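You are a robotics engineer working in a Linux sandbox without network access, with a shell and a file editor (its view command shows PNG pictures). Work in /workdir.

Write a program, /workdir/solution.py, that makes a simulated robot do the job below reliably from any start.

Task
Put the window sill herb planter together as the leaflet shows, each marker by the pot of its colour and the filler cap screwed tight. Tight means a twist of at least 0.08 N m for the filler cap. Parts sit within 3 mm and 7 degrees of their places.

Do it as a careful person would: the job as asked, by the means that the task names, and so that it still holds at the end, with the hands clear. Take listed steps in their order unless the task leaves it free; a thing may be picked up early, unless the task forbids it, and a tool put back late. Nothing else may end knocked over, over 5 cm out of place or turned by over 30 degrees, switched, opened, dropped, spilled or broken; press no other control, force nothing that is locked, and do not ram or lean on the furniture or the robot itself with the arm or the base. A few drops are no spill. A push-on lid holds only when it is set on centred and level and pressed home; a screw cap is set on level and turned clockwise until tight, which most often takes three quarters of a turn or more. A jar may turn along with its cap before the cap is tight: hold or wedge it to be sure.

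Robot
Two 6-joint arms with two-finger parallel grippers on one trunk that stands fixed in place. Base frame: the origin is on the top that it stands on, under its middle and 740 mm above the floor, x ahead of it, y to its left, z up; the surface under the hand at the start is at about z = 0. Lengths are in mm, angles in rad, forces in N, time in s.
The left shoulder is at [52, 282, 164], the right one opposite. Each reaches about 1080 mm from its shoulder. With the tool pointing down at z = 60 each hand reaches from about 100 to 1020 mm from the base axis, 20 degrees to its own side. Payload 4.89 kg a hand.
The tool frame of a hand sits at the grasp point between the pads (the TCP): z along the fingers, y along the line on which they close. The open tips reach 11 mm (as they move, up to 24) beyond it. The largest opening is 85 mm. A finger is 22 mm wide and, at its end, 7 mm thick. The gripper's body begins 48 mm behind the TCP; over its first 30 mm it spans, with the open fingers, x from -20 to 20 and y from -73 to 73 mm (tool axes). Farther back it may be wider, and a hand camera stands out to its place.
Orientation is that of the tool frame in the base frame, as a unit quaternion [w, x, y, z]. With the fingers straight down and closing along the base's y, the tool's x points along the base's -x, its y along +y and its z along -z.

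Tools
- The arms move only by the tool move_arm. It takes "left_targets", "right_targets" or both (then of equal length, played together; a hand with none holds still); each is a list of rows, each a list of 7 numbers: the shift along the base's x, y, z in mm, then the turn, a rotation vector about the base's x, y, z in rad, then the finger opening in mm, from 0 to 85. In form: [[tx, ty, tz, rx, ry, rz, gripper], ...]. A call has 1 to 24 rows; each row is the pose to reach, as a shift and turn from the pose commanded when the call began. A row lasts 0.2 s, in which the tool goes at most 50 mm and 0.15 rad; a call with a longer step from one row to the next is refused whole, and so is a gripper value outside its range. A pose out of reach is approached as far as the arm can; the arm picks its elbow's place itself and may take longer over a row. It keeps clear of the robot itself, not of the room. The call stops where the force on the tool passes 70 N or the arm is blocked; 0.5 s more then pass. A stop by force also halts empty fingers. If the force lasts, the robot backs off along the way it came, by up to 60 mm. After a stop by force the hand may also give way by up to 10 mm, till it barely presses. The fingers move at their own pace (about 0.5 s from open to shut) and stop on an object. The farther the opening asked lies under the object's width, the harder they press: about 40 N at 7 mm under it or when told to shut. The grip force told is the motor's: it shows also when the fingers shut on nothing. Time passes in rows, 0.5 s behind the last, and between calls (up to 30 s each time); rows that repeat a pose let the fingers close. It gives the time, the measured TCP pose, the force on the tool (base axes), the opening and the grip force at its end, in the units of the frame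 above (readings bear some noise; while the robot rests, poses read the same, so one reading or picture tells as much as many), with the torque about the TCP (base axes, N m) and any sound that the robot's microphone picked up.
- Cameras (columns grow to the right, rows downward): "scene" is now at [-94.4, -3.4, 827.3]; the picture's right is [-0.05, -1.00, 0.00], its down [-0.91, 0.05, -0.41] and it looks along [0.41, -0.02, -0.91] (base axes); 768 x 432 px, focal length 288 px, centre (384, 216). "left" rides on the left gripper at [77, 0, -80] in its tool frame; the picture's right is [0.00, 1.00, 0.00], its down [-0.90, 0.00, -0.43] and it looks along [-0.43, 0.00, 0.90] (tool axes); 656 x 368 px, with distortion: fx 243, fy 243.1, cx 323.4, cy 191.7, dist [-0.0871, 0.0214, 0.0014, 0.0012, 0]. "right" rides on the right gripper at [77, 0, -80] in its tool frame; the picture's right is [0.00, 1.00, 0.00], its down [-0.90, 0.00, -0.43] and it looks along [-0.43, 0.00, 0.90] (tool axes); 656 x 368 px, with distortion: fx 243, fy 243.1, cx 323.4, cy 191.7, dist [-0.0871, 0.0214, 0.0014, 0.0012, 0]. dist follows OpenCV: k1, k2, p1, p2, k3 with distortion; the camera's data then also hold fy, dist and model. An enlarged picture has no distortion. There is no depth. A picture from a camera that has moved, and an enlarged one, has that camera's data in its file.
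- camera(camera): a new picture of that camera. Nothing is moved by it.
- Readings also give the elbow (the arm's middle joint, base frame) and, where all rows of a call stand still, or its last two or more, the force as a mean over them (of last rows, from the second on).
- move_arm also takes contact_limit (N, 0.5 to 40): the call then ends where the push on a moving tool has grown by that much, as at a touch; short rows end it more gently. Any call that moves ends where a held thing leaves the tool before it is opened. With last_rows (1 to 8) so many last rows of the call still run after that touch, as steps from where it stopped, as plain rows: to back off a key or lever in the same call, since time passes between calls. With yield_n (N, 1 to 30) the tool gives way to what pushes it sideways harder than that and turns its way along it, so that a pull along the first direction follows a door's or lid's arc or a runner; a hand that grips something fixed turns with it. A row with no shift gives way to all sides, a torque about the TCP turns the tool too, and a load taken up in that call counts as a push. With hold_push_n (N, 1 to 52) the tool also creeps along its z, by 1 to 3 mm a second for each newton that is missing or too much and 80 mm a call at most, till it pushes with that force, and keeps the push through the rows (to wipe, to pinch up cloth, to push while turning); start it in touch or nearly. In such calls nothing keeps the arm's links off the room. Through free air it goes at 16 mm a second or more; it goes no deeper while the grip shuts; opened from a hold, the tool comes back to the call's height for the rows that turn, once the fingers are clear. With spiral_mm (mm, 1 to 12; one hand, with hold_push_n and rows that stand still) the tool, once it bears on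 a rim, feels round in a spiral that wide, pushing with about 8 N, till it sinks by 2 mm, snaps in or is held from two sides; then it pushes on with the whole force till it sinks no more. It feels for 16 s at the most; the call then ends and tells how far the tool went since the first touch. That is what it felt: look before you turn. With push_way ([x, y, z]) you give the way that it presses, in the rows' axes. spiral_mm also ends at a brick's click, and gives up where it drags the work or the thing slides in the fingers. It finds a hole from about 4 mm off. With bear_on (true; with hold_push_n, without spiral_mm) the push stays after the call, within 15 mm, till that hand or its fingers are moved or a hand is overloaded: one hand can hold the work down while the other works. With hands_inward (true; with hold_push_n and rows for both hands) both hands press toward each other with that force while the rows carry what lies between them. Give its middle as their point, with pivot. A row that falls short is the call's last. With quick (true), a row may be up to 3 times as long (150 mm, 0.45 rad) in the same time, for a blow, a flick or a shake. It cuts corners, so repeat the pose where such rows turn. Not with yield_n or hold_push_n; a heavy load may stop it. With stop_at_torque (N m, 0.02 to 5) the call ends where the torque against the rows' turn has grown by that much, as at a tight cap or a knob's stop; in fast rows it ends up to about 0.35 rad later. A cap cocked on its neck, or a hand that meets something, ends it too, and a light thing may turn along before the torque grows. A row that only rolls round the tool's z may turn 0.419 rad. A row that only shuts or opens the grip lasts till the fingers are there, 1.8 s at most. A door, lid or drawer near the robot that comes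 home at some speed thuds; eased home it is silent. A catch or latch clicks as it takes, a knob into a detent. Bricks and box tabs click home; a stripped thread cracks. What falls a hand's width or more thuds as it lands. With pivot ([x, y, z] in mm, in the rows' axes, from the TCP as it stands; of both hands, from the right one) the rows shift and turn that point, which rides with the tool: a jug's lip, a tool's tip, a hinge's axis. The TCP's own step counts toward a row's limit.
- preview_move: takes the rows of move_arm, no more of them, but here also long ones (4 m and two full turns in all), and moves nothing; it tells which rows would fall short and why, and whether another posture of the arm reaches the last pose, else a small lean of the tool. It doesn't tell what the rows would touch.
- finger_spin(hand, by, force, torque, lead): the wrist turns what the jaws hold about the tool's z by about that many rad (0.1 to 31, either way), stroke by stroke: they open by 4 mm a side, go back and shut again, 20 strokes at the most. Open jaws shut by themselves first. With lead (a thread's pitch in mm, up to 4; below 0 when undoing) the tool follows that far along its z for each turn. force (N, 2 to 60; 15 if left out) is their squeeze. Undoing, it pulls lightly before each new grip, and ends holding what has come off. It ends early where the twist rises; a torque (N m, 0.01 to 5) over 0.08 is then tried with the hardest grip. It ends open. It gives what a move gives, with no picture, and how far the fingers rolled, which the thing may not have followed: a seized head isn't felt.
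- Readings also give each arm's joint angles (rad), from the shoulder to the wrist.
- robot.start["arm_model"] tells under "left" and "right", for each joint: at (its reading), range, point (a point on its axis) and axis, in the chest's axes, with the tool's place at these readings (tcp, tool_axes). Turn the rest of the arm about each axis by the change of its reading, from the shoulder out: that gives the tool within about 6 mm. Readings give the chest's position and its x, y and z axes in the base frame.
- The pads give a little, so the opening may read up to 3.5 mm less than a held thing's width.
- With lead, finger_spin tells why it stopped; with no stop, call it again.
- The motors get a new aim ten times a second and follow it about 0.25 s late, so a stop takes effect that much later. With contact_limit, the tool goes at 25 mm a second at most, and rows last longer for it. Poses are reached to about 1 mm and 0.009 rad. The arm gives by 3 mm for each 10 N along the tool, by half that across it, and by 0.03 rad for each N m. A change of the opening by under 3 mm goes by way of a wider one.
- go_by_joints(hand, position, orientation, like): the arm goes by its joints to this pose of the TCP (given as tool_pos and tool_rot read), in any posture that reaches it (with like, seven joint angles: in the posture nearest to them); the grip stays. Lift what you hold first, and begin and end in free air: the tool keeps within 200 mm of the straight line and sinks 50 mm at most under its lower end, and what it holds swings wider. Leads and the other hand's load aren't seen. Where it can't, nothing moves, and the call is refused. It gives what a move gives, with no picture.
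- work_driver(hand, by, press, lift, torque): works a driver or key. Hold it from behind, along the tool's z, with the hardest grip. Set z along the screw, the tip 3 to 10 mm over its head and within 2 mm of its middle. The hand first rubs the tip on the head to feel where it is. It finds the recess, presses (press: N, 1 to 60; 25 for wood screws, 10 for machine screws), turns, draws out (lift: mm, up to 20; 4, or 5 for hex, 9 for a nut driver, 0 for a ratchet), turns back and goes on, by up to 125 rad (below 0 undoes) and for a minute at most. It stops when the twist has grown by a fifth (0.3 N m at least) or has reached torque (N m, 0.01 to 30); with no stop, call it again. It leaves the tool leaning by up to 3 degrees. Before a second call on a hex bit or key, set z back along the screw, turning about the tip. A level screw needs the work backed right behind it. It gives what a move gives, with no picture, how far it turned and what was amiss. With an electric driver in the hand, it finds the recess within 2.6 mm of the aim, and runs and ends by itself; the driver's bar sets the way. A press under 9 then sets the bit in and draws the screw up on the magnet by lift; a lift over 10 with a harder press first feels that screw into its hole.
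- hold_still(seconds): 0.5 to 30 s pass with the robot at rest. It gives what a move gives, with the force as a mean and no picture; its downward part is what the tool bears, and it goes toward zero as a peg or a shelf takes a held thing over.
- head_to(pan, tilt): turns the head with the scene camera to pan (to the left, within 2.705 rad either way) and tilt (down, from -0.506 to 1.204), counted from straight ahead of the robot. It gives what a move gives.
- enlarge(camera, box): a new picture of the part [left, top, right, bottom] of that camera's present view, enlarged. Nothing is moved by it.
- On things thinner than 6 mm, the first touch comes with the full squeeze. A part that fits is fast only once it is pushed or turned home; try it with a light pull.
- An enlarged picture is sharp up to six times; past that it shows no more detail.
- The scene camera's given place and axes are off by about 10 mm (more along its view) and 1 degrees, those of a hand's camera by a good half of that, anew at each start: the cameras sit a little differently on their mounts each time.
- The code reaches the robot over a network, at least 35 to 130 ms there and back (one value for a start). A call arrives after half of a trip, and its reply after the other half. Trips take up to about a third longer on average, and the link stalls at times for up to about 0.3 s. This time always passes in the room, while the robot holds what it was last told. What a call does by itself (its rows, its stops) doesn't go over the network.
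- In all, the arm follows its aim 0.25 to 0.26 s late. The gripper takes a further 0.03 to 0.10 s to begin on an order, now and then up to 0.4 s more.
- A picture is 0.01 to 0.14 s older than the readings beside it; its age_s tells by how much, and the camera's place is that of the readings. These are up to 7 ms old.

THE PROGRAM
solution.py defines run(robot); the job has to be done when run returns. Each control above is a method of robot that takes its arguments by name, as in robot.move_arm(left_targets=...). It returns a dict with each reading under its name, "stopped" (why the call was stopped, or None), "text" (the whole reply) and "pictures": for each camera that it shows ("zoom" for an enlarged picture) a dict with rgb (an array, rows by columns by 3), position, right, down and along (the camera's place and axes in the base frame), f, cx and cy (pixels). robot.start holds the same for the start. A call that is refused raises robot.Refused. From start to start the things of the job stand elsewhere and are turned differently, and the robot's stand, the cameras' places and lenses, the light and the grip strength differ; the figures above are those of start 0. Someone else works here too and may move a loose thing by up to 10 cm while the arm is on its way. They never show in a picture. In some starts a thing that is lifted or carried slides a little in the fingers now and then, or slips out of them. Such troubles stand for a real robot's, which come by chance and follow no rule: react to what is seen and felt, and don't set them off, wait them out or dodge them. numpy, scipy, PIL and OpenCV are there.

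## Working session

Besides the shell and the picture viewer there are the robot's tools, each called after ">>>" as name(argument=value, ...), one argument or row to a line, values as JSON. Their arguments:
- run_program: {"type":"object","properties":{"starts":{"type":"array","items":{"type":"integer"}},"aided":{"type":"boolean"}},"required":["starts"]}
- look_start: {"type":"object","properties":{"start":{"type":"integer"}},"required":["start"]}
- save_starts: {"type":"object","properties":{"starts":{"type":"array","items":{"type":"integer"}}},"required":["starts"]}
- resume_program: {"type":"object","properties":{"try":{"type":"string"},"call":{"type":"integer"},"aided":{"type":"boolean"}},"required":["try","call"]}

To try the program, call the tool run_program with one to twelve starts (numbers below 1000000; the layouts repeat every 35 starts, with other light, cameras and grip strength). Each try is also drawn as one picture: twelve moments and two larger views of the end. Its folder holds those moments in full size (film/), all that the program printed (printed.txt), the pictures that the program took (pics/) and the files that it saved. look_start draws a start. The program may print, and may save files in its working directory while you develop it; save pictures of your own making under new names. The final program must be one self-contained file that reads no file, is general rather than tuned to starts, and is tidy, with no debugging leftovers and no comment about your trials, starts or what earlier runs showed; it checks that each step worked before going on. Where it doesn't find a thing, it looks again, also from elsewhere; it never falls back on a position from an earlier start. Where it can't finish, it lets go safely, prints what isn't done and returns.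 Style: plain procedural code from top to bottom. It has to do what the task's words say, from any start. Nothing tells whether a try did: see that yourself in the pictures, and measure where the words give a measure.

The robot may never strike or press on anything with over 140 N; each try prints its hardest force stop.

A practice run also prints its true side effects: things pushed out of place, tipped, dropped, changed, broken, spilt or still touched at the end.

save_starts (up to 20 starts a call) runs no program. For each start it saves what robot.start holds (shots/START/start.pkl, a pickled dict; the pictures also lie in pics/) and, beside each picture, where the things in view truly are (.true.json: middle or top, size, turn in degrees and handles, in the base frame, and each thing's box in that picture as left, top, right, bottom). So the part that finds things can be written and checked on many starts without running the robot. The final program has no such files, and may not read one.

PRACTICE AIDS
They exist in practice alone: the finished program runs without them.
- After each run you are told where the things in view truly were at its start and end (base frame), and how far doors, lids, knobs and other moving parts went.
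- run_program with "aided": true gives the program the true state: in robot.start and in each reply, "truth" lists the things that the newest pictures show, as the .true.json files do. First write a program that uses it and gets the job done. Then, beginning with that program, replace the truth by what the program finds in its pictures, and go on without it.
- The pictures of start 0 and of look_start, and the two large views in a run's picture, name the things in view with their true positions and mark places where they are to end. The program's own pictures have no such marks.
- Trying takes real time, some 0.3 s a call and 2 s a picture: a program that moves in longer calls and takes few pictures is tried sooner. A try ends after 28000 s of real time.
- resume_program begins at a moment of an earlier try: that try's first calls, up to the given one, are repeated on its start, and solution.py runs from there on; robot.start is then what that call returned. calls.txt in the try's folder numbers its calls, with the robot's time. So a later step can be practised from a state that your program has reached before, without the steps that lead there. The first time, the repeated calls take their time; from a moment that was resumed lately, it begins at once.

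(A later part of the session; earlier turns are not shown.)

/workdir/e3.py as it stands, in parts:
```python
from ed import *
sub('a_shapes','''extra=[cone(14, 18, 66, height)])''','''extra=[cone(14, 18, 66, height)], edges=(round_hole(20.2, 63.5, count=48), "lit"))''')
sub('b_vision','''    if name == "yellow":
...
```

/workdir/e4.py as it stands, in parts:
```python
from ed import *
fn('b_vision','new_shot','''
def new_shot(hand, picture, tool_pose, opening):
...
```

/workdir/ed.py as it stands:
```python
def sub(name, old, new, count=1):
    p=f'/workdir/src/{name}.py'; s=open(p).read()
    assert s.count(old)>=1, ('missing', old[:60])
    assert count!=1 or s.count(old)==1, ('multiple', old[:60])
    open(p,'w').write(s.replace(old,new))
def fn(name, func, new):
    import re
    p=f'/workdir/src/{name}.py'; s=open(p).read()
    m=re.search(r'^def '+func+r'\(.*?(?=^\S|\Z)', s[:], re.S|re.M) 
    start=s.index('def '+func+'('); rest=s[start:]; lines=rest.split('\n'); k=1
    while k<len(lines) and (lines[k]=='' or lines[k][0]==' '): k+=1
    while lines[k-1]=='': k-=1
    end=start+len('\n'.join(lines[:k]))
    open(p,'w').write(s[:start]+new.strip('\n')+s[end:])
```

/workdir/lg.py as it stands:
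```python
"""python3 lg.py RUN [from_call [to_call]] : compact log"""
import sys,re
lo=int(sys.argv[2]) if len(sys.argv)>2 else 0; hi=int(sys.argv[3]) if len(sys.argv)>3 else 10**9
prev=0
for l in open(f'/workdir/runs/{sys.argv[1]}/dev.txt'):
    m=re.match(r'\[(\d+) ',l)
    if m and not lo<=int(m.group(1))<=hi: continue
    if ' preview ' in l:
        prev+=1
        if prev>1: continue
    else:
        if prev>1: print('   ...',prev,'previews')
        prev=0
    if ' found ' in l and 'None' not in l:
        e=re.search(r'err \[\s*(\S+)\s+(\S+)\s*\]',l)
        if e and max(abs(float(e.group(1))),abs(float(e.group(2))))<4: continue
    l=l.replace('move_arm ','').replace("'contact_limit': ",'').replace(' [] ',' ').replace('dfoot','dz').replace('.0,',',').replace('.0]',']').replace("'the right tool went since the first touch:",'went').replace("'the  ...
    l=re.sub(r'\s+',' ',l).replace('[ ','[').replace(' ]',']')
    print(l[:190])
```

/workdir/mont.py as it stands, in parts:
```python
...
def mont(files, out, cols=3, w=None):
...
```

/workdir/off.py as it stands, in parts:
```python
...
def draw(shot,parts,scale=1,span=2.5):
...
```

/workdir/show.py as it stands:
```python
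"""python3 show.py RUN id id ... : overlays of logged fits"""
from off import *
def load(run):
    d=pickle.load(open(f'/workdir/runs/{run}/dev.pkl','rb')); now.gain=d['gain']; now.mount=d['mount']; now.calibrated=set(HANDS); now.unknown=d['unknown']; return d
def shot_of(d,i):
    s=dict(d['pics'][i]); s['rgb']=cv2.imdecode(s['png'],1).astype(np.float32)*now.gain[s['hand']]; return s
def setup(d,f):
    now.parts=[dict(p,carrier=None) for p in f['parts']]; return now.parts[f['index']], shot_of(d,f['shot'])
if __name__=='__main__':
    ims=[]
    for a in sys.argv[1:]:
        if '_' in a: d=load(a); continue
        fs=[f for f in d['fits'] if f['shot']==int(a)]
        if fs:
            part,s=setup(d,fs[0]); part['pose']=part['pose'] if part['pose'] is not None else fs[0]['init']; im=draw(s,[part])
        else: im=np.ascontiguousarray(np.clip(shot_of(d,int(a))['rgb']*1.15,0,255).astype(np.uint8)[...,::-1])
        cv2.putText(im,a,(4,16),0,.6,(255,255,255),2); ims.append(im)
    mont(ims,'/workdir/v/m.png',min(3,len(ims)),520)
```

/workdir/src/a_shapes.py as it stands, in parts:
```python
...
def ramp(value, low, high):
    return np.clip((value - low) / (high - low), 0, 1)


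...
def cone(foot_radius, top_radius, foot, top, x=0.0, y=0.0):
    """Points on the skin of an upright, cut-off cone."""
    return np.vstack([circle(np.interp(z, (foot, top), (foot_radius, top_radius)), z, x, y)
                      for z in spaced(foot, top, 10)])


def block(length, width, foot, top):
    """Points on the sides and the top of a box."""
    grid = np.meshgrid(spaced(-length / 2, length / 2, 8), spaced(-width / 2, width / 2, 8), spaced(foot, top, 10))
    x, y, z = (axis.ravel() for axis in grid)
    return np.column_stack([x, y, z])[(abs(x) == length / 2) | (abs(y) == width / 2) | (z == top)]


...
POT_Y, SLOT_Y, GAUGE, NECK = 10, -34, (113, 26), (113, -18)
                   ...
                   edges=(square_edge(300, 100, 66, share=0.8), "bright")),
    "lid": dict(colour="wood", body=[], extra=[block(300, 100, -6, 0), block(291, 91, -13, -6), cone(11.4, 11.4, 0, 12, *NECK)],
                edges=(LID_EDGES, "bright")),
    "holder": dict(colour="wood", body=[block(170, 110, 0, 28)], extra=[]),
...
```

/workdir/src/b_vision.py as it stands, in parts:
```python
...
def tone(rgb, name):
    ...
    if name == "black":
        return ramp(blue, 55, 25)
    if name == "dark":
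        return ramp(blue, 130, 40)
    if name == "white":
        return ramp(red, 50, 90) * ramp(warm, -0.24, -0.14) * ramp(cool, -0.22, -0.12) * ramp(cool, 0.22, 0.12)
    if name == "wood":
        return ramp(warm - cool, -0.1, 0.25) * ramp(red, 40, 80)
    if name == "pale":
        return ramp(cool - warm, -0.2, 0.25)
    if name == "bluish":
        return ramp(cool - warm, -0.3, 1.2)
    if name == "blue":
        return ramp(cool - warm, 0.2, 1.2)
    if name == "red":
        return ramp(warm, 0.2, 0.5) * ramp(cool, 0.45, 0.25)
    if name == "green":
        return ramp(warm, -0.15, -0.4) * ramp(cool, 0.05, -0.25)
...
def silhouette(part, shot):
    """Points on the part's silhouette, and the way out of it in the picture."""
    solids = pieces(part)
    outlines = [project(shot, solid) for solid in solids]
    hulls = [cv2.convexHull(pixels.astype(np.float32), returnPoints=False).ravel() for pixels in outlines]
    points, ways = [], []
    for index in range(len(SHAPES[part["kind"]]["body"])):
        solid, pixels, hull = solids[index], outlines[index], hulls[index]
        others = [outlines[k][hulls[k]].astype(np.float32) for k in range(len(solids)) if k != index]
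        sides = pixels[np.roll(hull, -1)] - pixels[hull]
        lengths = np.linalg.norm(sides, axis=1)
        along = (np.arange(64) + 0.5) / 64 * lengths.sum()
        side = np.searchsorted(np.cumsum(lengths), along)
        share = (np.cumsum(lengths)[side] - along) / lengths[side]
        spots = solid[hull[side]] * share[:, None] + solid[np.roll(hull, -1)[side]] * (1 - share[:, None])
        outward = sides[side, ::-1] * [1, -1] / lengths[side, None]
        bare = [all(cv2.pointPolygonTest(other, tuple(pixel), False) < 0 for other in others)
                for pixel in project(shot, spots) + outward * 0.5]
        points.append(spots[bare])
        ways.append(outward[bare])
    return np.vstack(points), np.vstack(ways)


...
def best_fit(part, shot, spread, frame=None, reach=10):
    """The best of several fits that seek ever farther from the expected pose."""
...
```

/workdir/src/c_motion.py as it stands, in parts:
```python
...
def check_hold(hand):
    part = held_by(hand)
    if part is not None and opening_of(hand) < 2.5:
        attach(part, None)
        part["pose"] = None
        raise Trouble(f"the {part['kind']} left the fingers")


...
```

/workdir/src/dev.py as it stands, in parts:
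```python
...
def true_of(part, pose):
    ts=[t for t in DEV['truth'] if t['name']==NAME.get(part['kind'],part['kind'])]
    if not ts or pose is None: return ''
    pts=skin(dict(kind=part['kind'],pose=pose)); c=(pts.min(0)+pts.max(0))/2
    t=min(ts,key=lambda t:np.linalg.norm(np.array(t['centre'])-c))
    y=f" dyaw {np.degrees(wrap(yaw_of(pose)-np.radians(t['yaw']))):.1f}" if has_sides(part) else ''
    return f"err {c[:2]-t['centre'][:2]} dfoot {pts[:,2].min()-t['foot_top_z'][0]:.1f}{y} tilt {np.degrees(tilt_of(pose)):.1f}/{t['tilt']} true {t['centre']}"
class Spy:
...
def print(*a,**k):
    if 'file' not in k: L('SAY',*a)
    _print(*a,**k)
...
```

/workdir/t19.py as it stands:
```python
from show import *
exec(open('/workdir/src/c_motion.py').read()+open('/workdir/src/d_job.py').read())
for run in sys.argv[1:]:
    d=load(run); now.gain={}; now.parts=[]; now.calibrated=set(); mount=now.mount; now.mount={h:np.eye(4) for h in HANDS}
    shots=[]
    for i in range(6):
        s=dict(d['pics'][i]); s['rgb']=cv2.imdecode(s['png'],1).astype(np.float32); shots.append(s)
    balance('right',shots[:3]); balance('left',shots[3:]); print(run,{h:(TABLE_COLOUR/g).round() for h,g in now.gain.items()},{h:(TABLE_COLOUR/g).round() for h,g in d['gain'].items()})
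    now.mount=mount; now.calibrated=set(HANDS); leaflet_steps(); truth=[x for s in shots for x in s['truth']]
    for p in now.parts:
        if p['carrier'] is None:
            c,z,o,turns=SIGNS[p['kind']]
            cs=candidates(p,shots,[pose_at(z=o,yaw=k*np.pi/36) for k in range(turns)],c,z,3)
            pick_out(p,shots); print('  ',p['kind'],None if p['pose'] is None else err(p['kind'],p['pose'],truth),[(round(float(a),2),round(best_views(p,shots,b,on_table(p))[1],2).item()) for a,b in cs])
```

>>> run_program(
  starts=[0,1,3,5,6,7,8,9],
  aided=true,
)

```text
start 0: the program ran to its end; ended at 538 s after 399 calls; force stops 0; side effects: none; picture: runs/017_start0/film.png
truly, at the start (base frame, mm): planter trough middle [387.0, -38.0, 33.0], turned -89.0 degrees; planter lid middle [219.0, 8.0, 13.0], turned 86.0 degrees; wick cup middle [161.0, 225.0, 30.0], turned -105.0 degrees; basil pot middle [525.0, 325.0, 51.0], turned 157.0 degrees; basil marker middle [412.0, -309.0, 30.0], turned -92.0 degrees; wick cup middle [339.0, 291.0, 30.0], turned -142.0 degrees; sage pot middle [414.0, 193.0, 51.0], turned -56.0 degrees; sage marker middle [411.0, -364.0, 30.0], turned -92.0 degrees; wick cup middle [62.0, 230.0, 30.0], turned 79.0 degrees; chives pot middle [335.0, 189.0, 54.0], turned -5.0 degrees; chives marker middle [414.0, -254.0, 30.0], turned -92.0 degrees; gauge tube middle [473.0, -276.0, 49.0], turned -92.0 degrees; float stick middle [471.0, -346.0, 56.0], turned -92.0 degrees; filler cap middle [202.0, -221.0, 8.0], turned -102.0 degrees; leaflet middle [585.0, 21.0, 133.0], turned -88.0 degrees; parts holder middle [442.0, -310.0, 14.0], turned -92.0 degrees
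truly, at the end (base frame, mm): planter trough middle [386.0, -39.0, 33.0], turned -89.0 degrees; planter lid middle [387.0, -40.0, 72.0], turned -89.0 degrees; wick cup middle [396.0, -10.0, 57.0], turned 141.0 degrees; basil pot middle [393.0, 66.0, 87.0], turned 159.0 degrees; basil marker middle [351.0, 66.0, 74.0], turned -89.0 degrees; wick cup middle [398.0, -86.0, 57.0], turned -169.0 degrees; sage pot middle [397.0, -10.0, 87.0], turned -55.0 degrees; sage marker middle [352.0, -11.0, 74.0], turned -88.0 degrees; wick cup middle [394.0, 66.0, 57.0], turned -58.0 degrees; chives pot middle [397.0, -86.0, 90.0], turned -33.0 degrees; chives marker middle [354.0, -86.0, 74.0], turned -89.0 degrees; gauge tube middle [414.0, -152.0, 60.0], turned -136.0 degrees; float stick middle [414.0, -152.0, 72.0], turned -75.0 degrees; filler cap middle [371.0, -153.0, 80.0], turned -110.0 degrees; door panel middle [296.0, 497.0, 74.0], turned -90.0 degrees; panel holder middle [261.0, 497.0, 14.0], turned -90.0 degrees
The planter is put together.

start 1: the program ran to its end; ended at 614 s after 464 calls; force stops 0; side effects: none; picture: runs/017_start1/film.png
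truly, at the start (base frame, mm): planter trough middle [337.0, -22.0, 33.0], turned -87.0 degrees; planter lid middle [182.0, -15.0, 13.0], turned 94.0 degrees; wick cup middle [275.0, 194.0, 30.0], turned 102.0 degrees; basil pot middle [342.0, 440.0, 51.0], turned -132.0 degrees; basil marker middle [250.0, -283.0, 30.0], turned -89.0 degrees; wick cup middle [-13.0, 90.0, 30.0], turned -5.0 degrees; sage pot middle [379.0, 200.0, 51.0], turned -168.0 degrees; sage marker middle [251.0, -338.0, 30.0], turned -89.0 degrees; wick cup middle [307.0, 317.0, 30.0], turned -5.0 degrees; chives pot middle [400.0, 306.0, 54.0], turned -87.0 degrees; chives marker middle [249.0, -228.0, 30.0], turned -89.0 degrees; gauge tube middle [310.0, -247.0, 49.0], turned -89.0 degrees; float stick middle [310.0, -317.0, 56.0], turned -89.0 degrees; filler cap middle [74.0, -239.0, 8.0], turned -47.0 degrees; leaflet middle [455.0, 722.0, 133.0], turned -90.0 degrees; parts holder middle [280.0, -283.0, 14.0], turned -89.0 degrees
truly, at the end (base frame, mm): planter trough middle [338.0, -23.0, 33.0], turned -87.0 degrees; planter lid middle [338.0, -22.0, 72.0], turned -87.0 degrees; wick cup middle [346.0, 8.0, 57.0], turned 92.0 degrees; basil pot middle [342.0, 85.0, 87.0], turned 172.0 degrees; basil marker middle [298.0, 82.0, 74.0], turned -87.0 degrees; wick cup middle [342.0, 84.0, 57.0], turned 31.0 degrees; sage pot middle [346.0, 7.0, 87.0], turned 179.0 degrees; sage marker middle [302.0, 6.0, 74.0], turned -87.0 degrees; wick cup middle [349.0, -67.0, 57.0], turned -33.0 degrees; chives pot middle [349.0, -68.0, 90.0], turned -130.0 degrees; chives marker middle [249.0, -228.0, 30.0], turned -89.0 degrees; gauge tube middle [369.0, -134.0, 60.0], turned -131.0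 degrees; float stick middle [368.0, -133.0, 72.0], turned -71.0 degrees; filler cap middle [325.0, -136.0, 80.0], turned -72.0 degrees; door panel middle [246.0, 497.0, 74.0], turned -90.0 degrees; leaflet middle [455.0, 722.0, 133.0], turned -90.0 degrees
sage marker: the lid is no longer where it was seen
sage marker: the lid is no longer where it was seen
sage marker: the lid is no longer where it was seen
sage marker: the lid is no longer where it was seen
sage marker: the lid is no longer where it was seen
Not done: sage marker, chives marker

start 3: the program ran to its end; ended at 544 s after 428 calls; force stops 0; side effects: none; picture: runs/017_start3/film.png
truly, at the start (base frame, mm): planter trough middle [391.0, 35.0, 33.0], turned -91.0 degrees; planter lid middle [207.0, 85.0, 13.0], turned 86.0 degrees; wick cup middle [95.0, 238.0, 30.0], turned -98.0 degrees; basil pot middle [517.0, 460.0, 51.0], turned 88.0 degrees; basil marker middle [400.0, -285.0, 30.0], turned -80.0 degrees; wick cup middle [194.0, 320.0, 30.0], turned -95.0 degrees; sage pot middle [405.0, 259.0, 51.0], turned 109.0 degrees; sage marker middle [410.0, -339.0, 30.0], turned -80.0 degrees; wick cup middle [391.0, 420.0, 30.0], turned -159.0 degrees; chives pot middle [395.0, 330.0, 54.0], turned -85.0 degrees; chives marker middle [390.0, -231.0, 30.0], turned -80.0 degrees; gauge tube middle [453.0, -240.0, 49.0], turned -80.0 degrees; float stick middle [465.0, -309.0, 56.0], turned -80.0 degrees; filler cap middle [135.0, -151.0, 8.0], turned -169.0 degrees; leaflet middle [588.0, 125.0, 133.0], turned -94.0 degrees; door panel middle [296.0, 547.0, 74.0], turned -90.0 degrees
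truly, at the end (base frame, mm): planter trough middle [390.0, 34.0, 33.0], turned -91.0 degrees; planter lid middle [390.0, 35.0, 72.0], turned -92.0 degrees; wick cup middle [401.0, 64.0, 57.0], turned 155.0 degrees; basil pot middle [404.0, 141.0, 87.0], turned 74.0 degrees; basil marker middle [359.0, 141.0, 74.0], turned -92.0 degrees; wick cup middle [404.0, 141.0, 57.0], turned 7.0 degrees; sage pot middle [402.0, 64.0, 87.0], turned 97.0 degrees; sage marker middle [357.0, 65.0, 74.0], turned -92.0 degrees; wick cup middle [398.0, -11.0, 57.0], turned 96.0 degrees; chives pot middle [399.0, -11.0, 90.0], turned -147.0 degrees; chives marker middle [355.0, -10.0, 74.0], turned -91.0 degrees; gauge tube middle [414.0, -79.0, 60.0], turned -52.0 degrees; float stick middle [414.0, -79.0, 72.0], turned -82.0 degrees; filler cap middle [369.0, -78.0, 80.0], turned 145.0 degrees; door panel middle [296.0, 547.0, 74.0], turned -90.0 degrees; name plate middle [221.0, 547.0, 33.0], turned -90.0 degrees
The planter is put together.

start 5: the program ran to its end; ended at 532 s after 413 calls; force stops 0; side effects: none; picture: runs/017_start5/film.png
truly, at the start (base frame, mm): planter trough middle [423.0, -14.0, 33.0], turned -88.0 degrees; planter lid middle [128.0, -96.0, 13.0], turned 96.0 degrees; wick cup middle [108.0, 235.0, 30.0], turned 126.0 degrees; basil pot middle [251.0, 324.0, 51.0], turned 14.0 degrees; basil marker middle [331.0, -350.0, 30.0], turned -68.0 degrees; wick cup middle [188.0, 132.0, 30.0], turned 104.0 degrees; sage pot middle [421.0, 246.0, 51.0], turned -35.0 degrees; sage marker middle [352.0, -401.0, 30.0], turned -68.0 degrees; wick cup middle [435.0, 423.0, 30.0], turned -104.0 degrees; chives pot middle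 [327.0, 338.0, 54.0], turned 110.0 degrees; chives marker middle [310.0, -300.0, 30.0], turned -68.0 degrees; gauge tube middle [374.0, -295.0, 49.0], turned -68.0 degrees; float stick middle [400.0, -360.0, 56.0], turned -68.0 degrees; filler cap middle [230.0, -252.0, 8.0], turned 73.0 degrees; leaflet middle [619.0, -61.0, 133.0], turned -87.0 degrees; door panel middle [296.0, 497.0, 74.0], turned -90.0 degrees
truly, at the end (base frame, mm): planter trough middle [423.0, -16.0, 33.0], turned -89.0 degrees; planter lid middle [423.0, -17.0, 72.0], turned -89.0 degrees; wick cup middle [432.0, 13.0, 57.0], turned 28.0 degrees; basil pot middle [430.0, 90.0, 87.0], turned 57.0 degrees; basil marker middle [386.0, 89.0, 74.0], turned -88.0 degrees; wick cup middle [430.0, 90.0, 57.0], turned 105.0 degrees; sage pot middle [432.0, 13.0, 87.0], turned -77.0 degrees; sage marker middle [388.0, 12.0, 74.0], turned -89.0 degrees; wick cup middle [434.0, -62.0, 57.0], turned -135.0 degrees; chives pot middle [434.0, -62.0, 90.0], turned 50.0 degrees; chives marker middle [390.0, -64.0, 74.0], turned -88.0 degrees; gauge tube middle [451.0, -129.0, 60.0], turned -52.0 degrees; float stick middle [450.0, -129.0, 72.0], turned -53.0 degrees; filler cap middle [408.0, -130.0, 80.0], turned 150.0 degrees; door panel middle [296.0, 497.0, 74.0], turned -90.0 degrees; panel holder middle [261.0, 497.0, 14.0], turned -90.0 degrees
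The planter is put together.

start 6: the program ran to its end; ended at 541 s after 404 calls; force stops 0; side effects: none; picture: runs/017_start6/film.png
truly, at the start (base frame, mm): planter trough middle [404.0, 47.0, 33.0], turned -91.0 degrees; planter lid middle [191.0, 104.0, 13.0], turned -86.0 degrees; wick cup middle [516.0, 445.0, 30.0], turned -71.0 degrees; basil pot middle [378.0, 468.0, 51.0], turned 168.0 degrees; basil marker middle [390.0, -275.0, 30.0], turned -114.0 degrees; wick cup middle [66.0, 214.0, 30.0], turned 63.0 degrees; sage pot middle [519.0, 303.0, 51.0], turned 69.0 degrees; sage marker middle [368.0, -325.0, 30.0], turned -114.0 degrees; wick cup middle [289.0, 421.0, 30.0], turned 168.0 degrees; chives pot middle [375.0, 356.0, 54.0], turned -85.0 degrees; chives marker middle [413.0, -225.0, 30.0], turned -114.0 degrees; gauge tube middle [459.0, -267.0, 49.0], turned -114.0 degrees; float stick middle [431.0, -331.0, 56.0], turned -114.0 degrees; filler cap middle [161.0, -201.0, 8.0], turned 175.0 degrees; leaflet middle [626.0, 25.0, 133.0], turned -91.0 degrees; leaflet middle [505.0, 772.0, 133.0], turned -90.0 degrees
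truly, at the end (base frame, mm): planter trough middle [405.0, 43.0, 33.0], turned -90.0 degrees; planter lid middle [406.0, 42.0, 72.0], turned -90.0 degrees; wick cup middle [415.0, -3.0, 57.0], turned -116.0 degrees; basil pot middle [416.0, 149.0, 87.0], turned 151.0 degrees; basil marker middle [373.0, 149.0, 74.0], turned -90.0 degrees; wick cup middle [416.0, 149.0, 57.0], turned -162.0 degrees; sage pot middle [416.0, 73.0, 87.0], turned 11.0 degrees; sage marker middle [372.0, 73.0, 74.0], turned -90.0 degrees; wick cup middle [417.0, 72.0, 57.0], turned -150.0 degrees; chives pot middle [414.0, -3.0, 90.0], turned -146.0 degrees; chives marker middle [371.0, -3.0, 74.0], turned -91.0 degrees; gauge tube middle [430.0, -71.0, 60.0], turned -129.0 degrees; float stick middle [430.0, -70.0, 72.0], turned -115.0 degrees; filler cap middle [387.0, -71.0, 80.0], turned 119.0 degrees; door panel middle [296.0, 547.0, 74.0], turned -90.0 degrees; name plate middle [221.0, 547.0, 33.0], turned -90.0 degrees
The planter is put together.

start 7: the program ran to its end; ended at 528 s after 407 calls; force stops 0; side effects: none; picture: runs/017_start7/film.png
truly, at the start (base frame, mm): planter trough middle [392.0, 67.0, 33.0], turned -95.0 degrees; planter lid middle [233.0, 11.0, 13.0], turned 94.0 degrees; wick cup middle [210.0, 236.0, 30.0], turned 117.0 degrees; basil pot middle [324.0, 435.0, 51.0], turned 51.0 degrees; basil marker middle [389.0, -244.0, 30.0], turned -93.0 degrees; sage pot middle [382.0, 354.0, 51.0], turned 93.0 degrees; sage marker middle [387.0, -299.0, 30.0], turned -93.0 degrees; wick cup middle [460.0, 423.0, 30.0], turned -114.0 degrees; chives pot middle [594.0, 322.0, 54.0], turned 95.0 degrees; chives marker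 middle [392.0, -189.0, 30.0], turned -93.0 degrees; gauge tube middle [451.0, -212.0, 49.0], turned -93.0 degrees; float stick middle [448.0, -282.0, 56.0], turned -93.0 degrees; filler cap middle [257.0, -204.0, 8.0], turned -103.0 degrees; leaflet middle [615.0, 46.0, 133.0], turned -87.0 degrees; parts holder middle [419.0, -246.0, 14.0], turned -93.0 degrees; leaflet middle [505.0, 822.0, 133.0], turned -90.0 degrees
truly, at the end (base frame, mm): planter trough middle [392.0, 67.0, 33.0], turned -95.0 degrees; planter lid middle [391.0, 67.0, 72.0], turned -95.0 degrees; wick cup middle [409.0, 171.0, 57.0], turned 175.0 degrees; basil pot middle [410.0, 171.0, 87.0], turned 17.0 degrees; basil marker middle [366.0, 175.0, 74.0], turned -95.0 degrees; wick cup middle [404.0, 95.0, 57.0], turned 72.0 degrees; sage pot middle [405.0, 95.0, 87.0], turned 29.0 degrees; sage marker middle [360.0, 99.0, 74.0], turned -95.0 degrees; wick cup middle [398.0, 20.0, 57.0], turned -165.0 degrees; chives pot middle [397.0, 20.0, 90.0], turned 45.0 degrees; chives marker middle [353.0, 24.0, 74.0], turned -95.0 degrees; gauge tube middle [407.0, -48.0, 60.0], turned -144.0 degrees; float stick middle [407.0, -48.0, 72.0], turned -98.0 degrees; filler cap middle [364.0, -45.0, 80.0], turned -120.0 degrees; door panel middle [296.0, 597.0, 74.0], turned -90.0 degrees; name plate middle [221.0, 597.0, 33.0], turned -90.0 degrees
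The planter is put together.

start 8: the program ran to its end; ended at 502 s after 389 calls; force stops 0; side effects: none; picture: runs/017_start8/film.png
truly, at the start (base frame, mm): planter trough middle [388.0, -13.0, 33.0], turned -89.0 degrees; planter lid middle [200.0, -118.0, 13.0], turned -66.0 degrees; wick cup middle [193.0, 151.0, 30.0], turned -95.0 degrees; basil pot middle [385.0, 412.0, 51.0], turned -129.0 degrees; basil marker middle [390.0, -334.0, 30.0], turned -96.0 degrees; wick cup middle [277.0, 158.0, 30.0], turned -8.0 degrees; sage pot middle [357.0, 188.0, 51.0], turned 9.0 degrees; sage marker middle [384.0, -389.0, 30.0], turned -96.0 degrees; chives pot middle [474.0, 293.0, 54.0], turned 48.0 degrees; chives marker middle [396.0, -279.0, 30.0], turned -96.0 degrees; gauge tube middle [454.0, -306.0, 49.0], turned -96.0 degrees; float stick middle [446.0, -375.0, 56.0], turned -96.0 degrees; filler cap middle [283.0, -315.0, 8.0], turned -28.0 degrees; leaflet middle [594.0, 2.0, 133.0], turned -95.0 degrees; door panel middle [296.0, 497.0, 74.0], turned -90.0 degrees; leaflet middle [505.0, 722.0, 133.0], turned -90.0 degrees
truly, at the end (base frame, mm): planter trough middle [390.0, -14.0, 33.0], turned -89.0 degrees; planter lid middle [390.0, -15.0, 72.0], turned -89.0 degrees; wick cup middle [400.0, -60.0, 57.0], turned -97.0 degrees; basil pot middle [399.0, 92.0, 87.0], turned -159.0 degrees; basil marker middle [355.0, 91.0, 74.0], turned -89.0 degrees; wick cup middle [399.0, 16.0, 57.0], turned -25.0 degrees; sage pot middle [399.0, 16.0, 87.0], turned 25.0 degrees; sage marker middle [356.0, 15.0, 74.0], turned -89.0 degrees; wick cup middle [399.0, 92.0, 57.0], turned 132.0 degrees; chives pot middle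 [400.0, -59.0, 90.0], turned 9.0 degrees; chives marker middle [356.0, -61.0, 74.0], turned -90.0 degrees; gauge tube middle [417.0, -127.0, 60.0], turned -126.0 degrees; float stick middle [416.0, -127.0, 72.0], turned -80.0 degrees; filler cap middle [373.0, -128.0, 80.0], turned -12.0 degrees; door panel middle [296.0, 497.0, 74.0], turned -90.0 degrees; panel holder middle [261.0, 497.0, 14.0], turned -90.0 degrees
cup: the left hand fell short of its way
The planter is put together.

start 9: the program ran to its end; ended at 548 s after 399 calls; force stops 0; side effects: none; picture: runs/017_start9/film.png
truly, at the start (base frame, mm): planter trough middle [386.0, -23.0, 33.0], turned -91.0 degrees; planter lid middle [219.0, -101.0, 13.0], turned -88.0 degrees; wick cup middle [431.0, 372.0, 30.0], turned -105.0 degrees; basil pot middle [395.0, 289.0, 51.0], turned 77.0 degrees; basil marker middle [421.0, -344.0, 30.0], turned -74.0 degrees; wick cup middle [149.0, 138.0, 30.0], turned 57.0 degrees; sage pot middle [324.0, 179.0, 51.0], turned -174.0 degrees; sage marker middle [436.0, -397.0, 30.0], turned -74.0 degrees; wick cup middle [155.0, 249.0, 30.0], turned -151.0 degrees; chives pot middle [322.0, 318.0, 54.0], turned 72.0 degrees; chives marker middle [406.0, -291.0, 30.0], turned -74.0 degrees; gauge tube middle [469.0, -294.0, 49.0], turned -74.0 degrees; float stick middle [488.0, -362.0, 56.0], turned -74.0 degrees; filler cap middle [311.0, -244.0, 8.0], turned 145.0 degrees; leaflet middle [585.0, 41.0, 133.0], turned -86.0 degrees; parts holder middle [450.0, -336.0, 14.0], turned -74.0 degrees
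truly, at the end (base frame, mm): planter trough middle [385.0, -23.0, 33.0], turned -91.0 degrees; planter lid middle [384.0, -22.0, 72.0], turned -91.0 degrees; wick cup middle [394.0, -68.0, 57.0], turned 164.0 degrees; basil pot middle [396.0, 84.0, 87.0], turned 59.0 degrees; basil marker middle [352.0, 84.0, 74.0], turned -91.0 degrees; wick cup middle [395.0, 7.0, 57.0], turned 59.0 degrees; sage pot middle [395.0, 7.0, 87.0], turned 168.0 degrees; sage marker middle [351.0, 8.0, 74.0], turned -91.0 degrees; wick cup middle [397.0, 84.0, 57.0], turned 43.0 degrees; chives pot middle [394.0, -67.0, 90.0], turned 23.0 degrees; chives marker middle [349.0, -67.0, 74.0], turned -91.0 degrees; gauge tube middle [408.0, -135.0, 60.0], turned -44.0 degrees; float stick middle [408.0, -135.0, 72.0], turned -59.0 degrees; filler cap middle [364.0, -135.0, 80.0], turned 132.0 degrees; door panel middle [296.0, 497.0, 74.0], turned -90.0 degrees; name plate middle [221.0, 497.0, 33.0], turned -90.0 degrees
The planter is put together.
```

```bash
cd /workdir && cat > an.py <<'EOF'
"""python3 an.py PREFIX : anomalies"""
import sys,re,glob,subprocess
import numpy as np
for d in sorted(glob.glob(f'/workdir/runs/{sys.argv[1]}*'),key=lambda s:int(s.split('start')[-1])):
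    run=d.split('/')[-1]; print('==',run); cur=''; last=''
    for l in subprocess.run(['python3','/workdir/lg.py',run],capture_output=True,text=True).stdout.split('\n'):
        show=False
        if 'INSTALL' in l: cur=l.split('INSTALL')[1].strip()
        if any(k in l for k in('SAY','spiral','REFUSED','Traceback','Error','FAIL','previews','thud','sound',' found ','left the')): show=True
        m=re.search(r'(look \w|hold) .*?\[([\d., ]*)\].*moved \[(.*?)\]',l)
        if m:
            q=max([float(x) for x in m.group(2).split(',') if x.strip()] or [1]); mv=np.array([float(x) for x in m.group(3).split()])
            e=re.search(r'err \[(.*?)\] dz (\S+)',l); ev=np.array([float(x) for x in e.group(1).split()]+[float(e.group(2))*.6]) if e else np.zeros(3)
            t=re.search(r'tilt (\S+)/(\d+)',l)
            if q<.62 or abs(mv).max()>(3 if 'hold' in l else 4.5) or abs(ev).max()>2.2 or (t and (float(t.group(1))>3 or int(t.group(2))>3)): show=True
        if 'put together' in l: show=False
        if show:
            l=re.sub(r' F \[.*?\]','',l); l=re.sub(r", 'stopped in row.*",'',l)
            key=l.split('] ',1)[-1]
            if key!=last: print(f'{cur[:8]:8}',l[:170])
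            last=key
EOF
python3 an.py 017 | grep -v "^sage mar.*found"
```

```text
== 017_start0
lid      [15 29s] found lid err [-0. -4.8] dz -0.0 dyaw 0.1 tilt 0.0/0 true [219, 8, 13] 
cap      [64 111s] r {spiral} [375.4 -151.5 104.6] w 31.1 [went [-1.7, 1, 0]'
tube     [105 230s] r {spiral} [414.5 -152.2 99.9] w 20.4 [went [-1, -1.6, -47.9]'
sage mar [300 498s] r {spiral} [351.8 -11.1 97.4] w 34.0 [went [0.8, -2, 0.2]'
chives m [316 523s] hold chives marker [0.96] w 34.2 moved [0.2 0.4 -4.1] err [1.1 0.7] dz -0.5 dyaw -0.2 tilt 0.6/0 true [354, -85, 120] # 89 
== 017_start1
lid      [15 29s] found lid err [-8.2 -0.5] dz -0.0 dyaw 0.2 tilt 0.0/0 true [182, -15, 13] 
lid      [29 55s] found basil pot err [1.8 -4.5] dz -0.0 tilt 0.0/0 true [342, 440, 51] 
lid      [46 88s] r {spiral} [347.2 -29.6 84.3] w 30.5 [went [1, 0.6, -6.1]'
basil ma [280 458s] r {spiral} [299.7 80.9 98.] w 33.9 [went [2.3, -0.3, 0.1]'
sage mar    ... 18 previews
sage mar [297 489s] look r lid FAIL [0.37] moved [0.7 0.2 -0.] err [-1.2 -0.4] dz -0.0 dyaw -0.1 tilt 0.0/0 true [339, -23, 72] # 84 
sage mar [297 489s] SAY sage marker: the lid is no longer where it was seen 
sage mar [308 515s] look r lid FAIL [0.42] moved [-1.4 -2.8 -0.] err [-0.8 0.1] dz -0.0 dyaw -0.0 tilt 0.0/0 true [339, -23, 72] # 89 
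sage mar [308 515s] SAY sage marker: the lid is no longer where it was seen 
sage mar [319 540s] look r lid FAIL [0.42] moved [-1.3 -2.6 -0.] err [-1. 0.3] dz -0.0 dyaw -0.1 tilt 0.0/0 true [339, -23, 72] # 94 
sage mar [319 540s] SAY sage marker: the lid is no longer where it was seen 
sage mar [330 566s] look r lid FAIL [0.42] moved [-1.3 -2.5 -0.] err [-0.9 0.3] dz -0.0 dyaw 0.0 tilt 0.0/0 true [339, -23, 72] # 99 
sage mar [330 566s] SAY sage marker: the lid is no longer where it was seen 
sage mar [341 592s] look r lid OK [0.48] moved [-1. -2.2 -0.] err [-0.6 0.2] dz -0.0 dyaw -0.1 tilt 0.0/0 true [339, -23, 72] # 104 
sage mar [349 599s] r {spiral} [304.9 6.6 98.2] w 34.1 [went [-0.9, 1.2, 0.2]'
sage mar [353 610s] look r lid FAIL [0.44] moved [-2.2 0.4 -0.] err [-1.7 -0.3] dz -0.0 dyaw -0.3 tilt 0.0/0 true [338, -22, 72] # 105 
sage mar [353 610s] SAY sage marker: the lid is no longer where it was seen 
sage mar [354 614s] SAY Not done: sage marker, chives marker 
== 017_start3
lid      [15 27s] found lid err [1.2 6.4] dz -0.0 dyaw 0.5 tilt 0.0/0 true [207, 85, 13] 
lid      [50 94s] l {spiral} [399.5 26.2 84.3] w 30.4 [went [0.6, 0.8, -6.4]'
tube     [117 239s] r {spiral} [414.6 -80.4 99.2] w 20.8 [went [0.4, 0.4, -47.9]'
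basil ma [298 477s] look r lid OK [0.6] moved [0.1 0.5 -0.] err [0.6 0.1] dz -0.0 dyaw -0.5 tilt 0.0/0 true [390, 34, 72] # 78 
basil ma [305 483s] r {spiral} [361.1 141.3 97.4] w 34.0 [went [0.9, -0.1, -17]'
sage mar [321 506s] look r lid OK [0.6] moved [0.6 -0.2 -0.] err [1.1 0.1] dz -0.0 dyaw 0.3 tilt 0.0/0 true [390, 35, 72] # 84 
sage mar [329 516s] look r lid OK [0.5] moved [-0.4 -0.7 -0.] err [0.7 0.4] dz -0.0 dyaw 0.5 tilt 0.0/0 true [390, 34, 72] # 85 
chives m [343 529s] look r lid OK [0.56] moved [-0. -0. -0.] err [0.7 0.3] dz -0.0 dyaw 0.4 tilt 0.0/0 true [390, 34, 72] # 90 
chives m [353 540s] look r lid OK [0.45] moved [-0.4 0.4 -0.] err [0.3 -0.2] dz -0.0 dyaw 0.5 tilt 0.0/0 true [390, 35, 72] # 91 
== 017_start5
cap      [68 111s] r {spiral} [403.8 -127.8 105.7] w 30.9 [went [-0.2, 0.5, -5.7]'
basil po [219 364s] hold basil pot [0.77] w 44.9 moved [-1.7 -1.9 -6.7] err [-0. -0.] dz -4.1 tilt 3.0/3 true [431, 92, 171] # 59 
sage pot [239 390s] hold sage pot [0.82] w 44.2 moved [0.1 -0.5 -3.1] err [-0.7 -1.] dz -0.6 tilt 0.4/1 true [433, 15, 166] # 65 
basil ma [293 458s] r {spiral} [388.9 89. 99.4] w 33.9 [went [0.3, -2.2, 0.2]'
sage mar [308 483s] hold sage marker [0.93] w 34.2 moved [0.2 0.4 -4.1] err [0.1 0.8] dz -0.1 dyaw -0.1 tilt 0.7/0 true [388, 13, 119] # 83 
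sage mar [313 487s] r {spiral} [391.7 13.6 102.5] w 34.2 [went [2.1, -0.2, 0]'
chives m [330 512s] hold chives marker [0.9] w 33.9 moved [0.1 0.6 -4.8] err [0.5 0.8] dz -0.3 dyaw 0.3 tilt 0.3/0 true [390, -62, 120] # 89 
chives m [336 517s] r {spiral} [390.8 -64. 103.9] w 33.9 [went [-0.7, -1.5, 0.2]'
== 017_start6
lid      [15 28s] found lid err [6.5 7.] dz -0.0 dyaw -0.1 tilt 0.0/0 true [191, 104, 13] 
basil ma [285 465s] r {spiral} [372.5 153.2 98.5] w 34.0 [went [0.1, 0.1, -16.6]'
chives m [325 514s] r {spiral} [370.9 -3.4 99.4] w 34.0 [went [2.5, -4.9, -0.3]'] 
== 017_start7
lid      [15 28s] found lid err [-0.1 -7.9] dz -0.0 dyaw 0.4 tilt 0.0/0 true [233, 11, 13] 
tube     [114 236s] r {spiral} [408.7 -47.8 99.4] w 20.5 [went [-0.6, -0.3, -47.9]'
chives m [328 516s] r {spiral} [353.4 23.7 98.4] w 33.7 [went [0.4, -0.6, -17.2]'
== 017_start8
lid      [15 28s] found lid err [-7.5 -7.6] dz -0.0 dyaw -0.1 tilt 0.0/0 true [200, -118, 13] 
cup      [171 307s] SAY cup: the left hand fell short of its way 
chives m [309 487s] r {spiral} [356. -60.9 98.2] w 34.2 [went [1.8, -1.7, 0]'
== 017_start9
lid      [15 30s] found lid err [-5.1 0.8] dz -0.0 dyaw -0.3 tilt 0.0/0 true [219, -101, 13] 
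basil ma [281 461s] r {spiral} [353.7 83.5 98.4] w 33.8 [went [1.4, -0.1, 0.2]'
sage mar [301 492s] r {spiral} [352.9 6.4 98.1] w 34.1 [went [0.2, -2.1, -17]'
chives m [322 521s] r {spiral} [347.5 -67.3 97.8] w 34.0 [went [-2.7, 1.8, -0.5]'] 
```

```bash
cd /workdir && python3 lg.py 017_start9 274 325 | grep -E "goal|r \{|hold" | cut -c1-150; python3 lg.py 017_start8 160 185 | cut -c1-170;  python3 lg.py 017_start1 286 298 | cut -c1-200; python3 show.py 017_start1 84 105 017_start3 78 85 91 017_start5 59
```

```text
[275 456s] hold basil marker [0.88] w 33.8 moved [0.4 -1.1 0.2] err [-1.3 -0.7] dz 0.5 dyaw 0.1 tilt 1.3/0 true [352, 85, 126] # 77 
[276 456s] goal [352.4 83.2 98.] yaw -1 
[279 458s] r {4} [351.8 83.2 117.9] w 33.8 F [-0.3, -0.3, 0.4] 
[280 460s] r {4} [351.7 83. 115.1] w 33.8 F [0, 0.8, 0.7] TOUCH 
[281 461s] r {spiral} [353.7 83.5 98.4] w 33.8 F [-1.1, 0.5, 1.1] [went [1.4, -0.1, 0.2]', 'stopped in row 3 (right hand): it sank and bears again, or
[291 478s] r {5} [434.9 -397.7 54.2] w 45.8 F [0, 0.7, -0.1] 
[295 487s] hold sage marker [0.92] w 34.1 moved [0.4 -0.7 -0.] err [-1. -0.3] dz 0.0 dyaw -0.0 tilt 0.9/0 true [351, 7, 124] # 83 
[296 487s] goal [352. 7.9 98.2] yaw -1 
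[299 489s] r {4} [352.4 8.6 118.2] w 34.1 F [0, 0.1, -0.2] 
[300 491s] r {4} [352.8 8.6 115.5] w 34.1 F [0.1, -0.3, 0.8] TOUCH 
[301 492s] r {spiral} [352.9 6.4 98.1] w 34.1 F [-0.5, 0.4, 0.6] [went [0.2, -2.1, -17]', 'stopped in row 3 (right hand): it sank and bears again, or 
[311 507s] r {5} [405.2 -292.7 54.3] w 45.9 F [-0.5, -0.2, 0.4] 
[315 515s] hold chives marker [0.87] w 34.0 moved [0.4 -1.1 1.2] err [-1.1 -0.9] dz 0.7 dyaw -0.1 tilt 0.9/1 true [353, -70, 125] # 89 
[316 515s] goal [350.9 -68.9 97.2] yaw -1 
[319 517s] r {4} [350.5 -67.9 119.1] w 34.0 F [0.3, 0, -0.1] 
[321 520s] r {4} [351.1 -69.1 115.3] w 34.0 F [0.4, 0.6, -0.6] TOUCH 
[322 521s] r {spiral} [347.5 -67.3 97.8] w 34.0 F [8.2, -6.3, 6.5] [went [-2.7, 1.8, -0.5]'] 
[162 292s] l {4} [397. 16.1 135.9] w 51.3 F [0.5, 0.3, 0.3] 
[164 294s] l {4} [397.1 17.2 93.5] w 51.3 F [-0.2, -0.2, 0.4] TOUCH 
[165 297s] l {7} [397. 17.2 93.5] w 51.3 F [0.2, 0, 2] TOUCH 
[169 303s] look l lid OK [1] moved [0.1 0.2 -0.] err [0.6 0.5] dz -0.0 dyaw 0.5 tilt 0.0/0 true [388, -13, 72] # 49 
[170 303s] look l cup OK [0.89] moved [-0. 0.2 -2.1] err [0.8 0.7] dz -1.3 tilt 0.5/0 true [398, 17, 57] # 50 
[170 303s] INSTALL cup 
[170 303s] plan cup [148.3 307.1 0.] left (0, 0, 52) yaw 330 lean 0.6 
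[170 303s] preview l [-201.2 287.9 -51.5 0.2 0.6 -0.5 68.] left hand would fall short: row 9 (row 9: the arm would meet the robot's body; short by 4.0 mm and 0.0 rad; ano
[171 303s] l {} [154.2 304. 154.7] w 68.1 F [-0.4, 0.3, -0.7] ["left hand out of reach, approached as far as the arm can: row 11 (row 11: the arm would meet the robot's b
[171 307s] SAY cup: the left hand fell short of its way 
[171 307s] INSTALL cup 
[171 307s] plan cup [148.3 307.1 0.] left (0, 0, 52) yaw 330 lean 0.6 
[173 308s] look l cup OK [0.73] moved [0.2 -0.1 -0.] err [-0.6 1.] dz -0.0 tilt 0.0/0 true [149, 306, 30] # 51 
[175 310s] look l cup OK [0.75] moved [0. -0.2 -0.] err [-0.5 0.7] dz -0.0 tilt 0.0/0 true [149, 306, 30] # 52 
[176 310s] l {5} [152.9 304.1 59.4] w 68.1 F [0.2, 0.2, 0.3] 
[178 315s] gripped 51.7 38.1 
[180 320s] hold cup [0.71] w 51.7 moved [-0. -0.4 -0.6] err [0.5 0.3] dz -1.3 tilt 1.4/0 true [398, 93, 135] # 53 
[181 320s] look l lid OK [0.97] moved [-0.2 -0.1 -0.] err [0.3 0.4] dz -0.0 dyaw 0.4 tilt 0.0/0 true [388, -13, 72] # 54 
[181 320s] goal [398.5 97.6 88.3] yaw 75 
[184 321s] l {4} [398.9 98.3 134.] w 51.7 F [1.1, 0.5, -0.5] 
[286 474s] preview l [-101.1 -809.4 -285.7 0. 0. 0. 85.] left hand would fall short: row 18, 19, 20, 21, 22, 23, 24 (row 18: the arm would meet the other arm; short by 28.0 mm and 0.0 rad; n
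   ... 16 previews
[286 474s] plan sage marker [248.9 -339.4 10.] right (0, 0, 31) yaw 0 lean 0.26 
[288 479s] look r sage marker OK [0.98] moved [1.2 0.8 0.] err [-0.9 -0.5] dz -0.0 dyaw -0.6 tilt 0.0/0 true [251, -338, 30] # 81 
[290 480s] look r sage marker OK [0.95] moved [0.7 0.3 -0.] err [-0.2 -0.2] dz 0.0 dyaw -0.5 tilt 0.0/0 true [251, -338, 30] # 82 
[291 480s] r {5} [253.8 -338.4 55.9] w 46.5 F [0.4, 0, 0] 
[294 486s] gripped 34.1 35.5 
[296 489s] hold sage marker [0.86] w 34.1 moved [-0. -0.2 -0.8] err [0.2 0.5] dz 0.1 dyaw -0.2 tilt 0.4/0 true [300, 6, 124] # 83 
[297 489s] look r lid FAIL [0.37] moved [0.7 0.2 -0.] err [-1.2 -0.4] dz -0.0 dyaw -0.1 tilt 0.0/0 true [339, -23, 72] # 84 
[297 489s] SAY sage marker: the lid is no longer where it was seen 
[297 489s] INSTALL sage marker 
```

View /workdir/v/m.png

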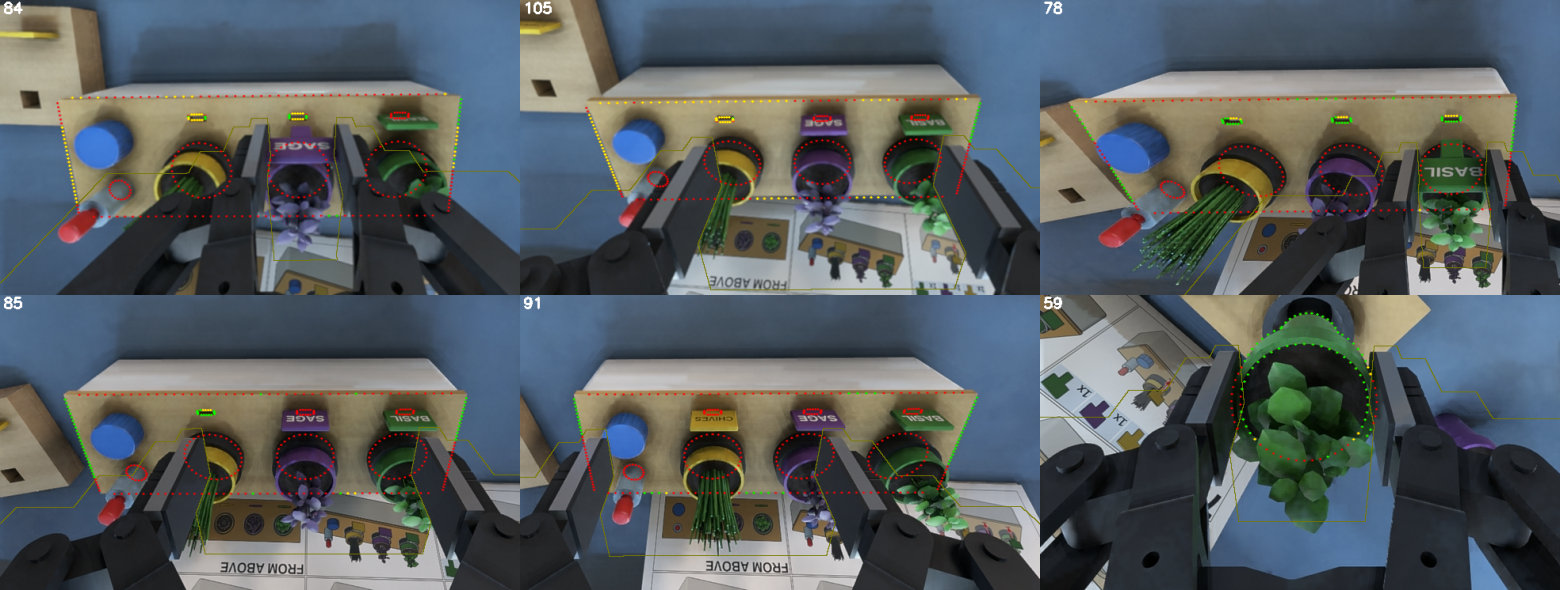

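```bash
cd /workdir && cat > e5.py <<'EOF'
from ed import *
sub('a_shapes','''    "lid": dict(colour="wood", body=[], extra=[block(300, 100, -6, 0), block(291, 91, -13, -6), cone(11.4, 11.4, 0, 12, *NECK)],
''','''    "lid": dict(colour="tan", body=[block(300, 100, -6, 0)], extra=[cone(11.4, 11.4, 0, 12, *NECK)],
''')
sub('b_vision','''    if name == "pale":
''','''    if name == "tan":
        return ramp(warm - cool, -0.5, 0.6)
    if name == "pale":
''')
sub('b_vision','''        along = (np.arange(64) + 0.5) / 64 * lengths.sum()
''','''        count = 64 if np.ptp(solid, axis=0).max() < 150 else 160
        along = (np.arange(count) + 0.5) / count * lengths.sum()
''')
sub('dev',"dfoot {pts[:,2].min()-t['foot_top_z'][0]:.1f}","dfoot {pts[:,2].min()-7*(part['kind']=='lid')-t['foot_top_z'][0]:.1f}")
EOF
python3 e5.py; cat > t20.py <<'EOF'
from show import *
res=[]; ims=[]
for run in sys.argv[1:]:
  d=load(run); row=[]
  for f in d['fits']:
    if f['kind']!='lid' or f['tag']!='look': continue
    part,s=setup(d,f); part['pose']=f['init']; t=[t for t in f['truth'] if t['name']=='planter lid']
    if not t: continue
    t=t[0]; t0=time.time()
    pose,q=best_fit(part,s,[8,8,0,0,0,.1],None,14); old=f['pose'] if f['pose'] is not None else pose
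    row.append((q,max(f['qs']),*(pose[:2,3]-t['centre'][:2]),*(old[:2,3]-t['centre'][:2]),time.time()-t0))
    if q<.7: print(run,f['shot'],round(q,2)); part['pose']=pose; ims.append(draw(s,[part]))
  row=np.array(row); print(run,'qmin',row[:,:2].min(0),'err rms new',np.sqrt((row[:,2:4]**2).mean(0)),'old',np.sqrt((row[:,4:6]**2).mean(0)),'max new',abs(row[:,2:4]).max(0),'old',abs(row[:,4:6]).max(0),row[:,6].mean().round(2))
if ims: mont(ims[:6],'v/m.png',3,520)
EOF
python3 t20.py 017_start{0,1,3,5,6,7,8,9}
```

```text
017_start0 qmin [0.79 0.81] err rms new [0.75 1.12] old [0.73 1.12] max new [1.36 1.95] old [1.34 1.95] 0.06
017_start1 84 0.38
017_start1 89 0.5
017_start1 94 0.59
017_start1 99 0.57
017_start1 104 0.61
017_start1 105 0.45
017_start1 qmin [0.38 0.37] err rms new [0.71 0.46] old [0.64 0.99] max new [1.85 1.37] old [1.9 2.9] 0.1
017_start3 78 0.69
017_start3 qmin [0.69 0.45] err rms new [0.52 0.46] old [0.52 0.46] max new [1.05 1.06] old [1.09 1.06] 0.12
017_start5 qmin [0.76 0.67] err rms new [0.61 0.73] old [0.59 0.73] max new [0.94 1.29] old [0.95 1.25] 0.03
017_start6 qmin [0.75 0.75] err rms new [0.53 0.79] old [0.53 0.79] max new [1.01 1.36] old [0.85 1.38] 0.02
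017_start7 qmin [0.77 0.85] err rms new [1.   0.38] old [0.98 0.39] max new [1.92 0.72] old [1.62 0.78] 0.03
017_start8 qmin [0.78 0.85] err rms new [0.56 0.65] old [0.55 0.65] max new [0.92 1.26] old [0.85 1.27] 0.03
017_start9 qmin [0.82 0.63] err rms new [0.67 0.66] old [0.68 0.66] max new [1.6  1.35] old [1.54 1.35] 0.02
```

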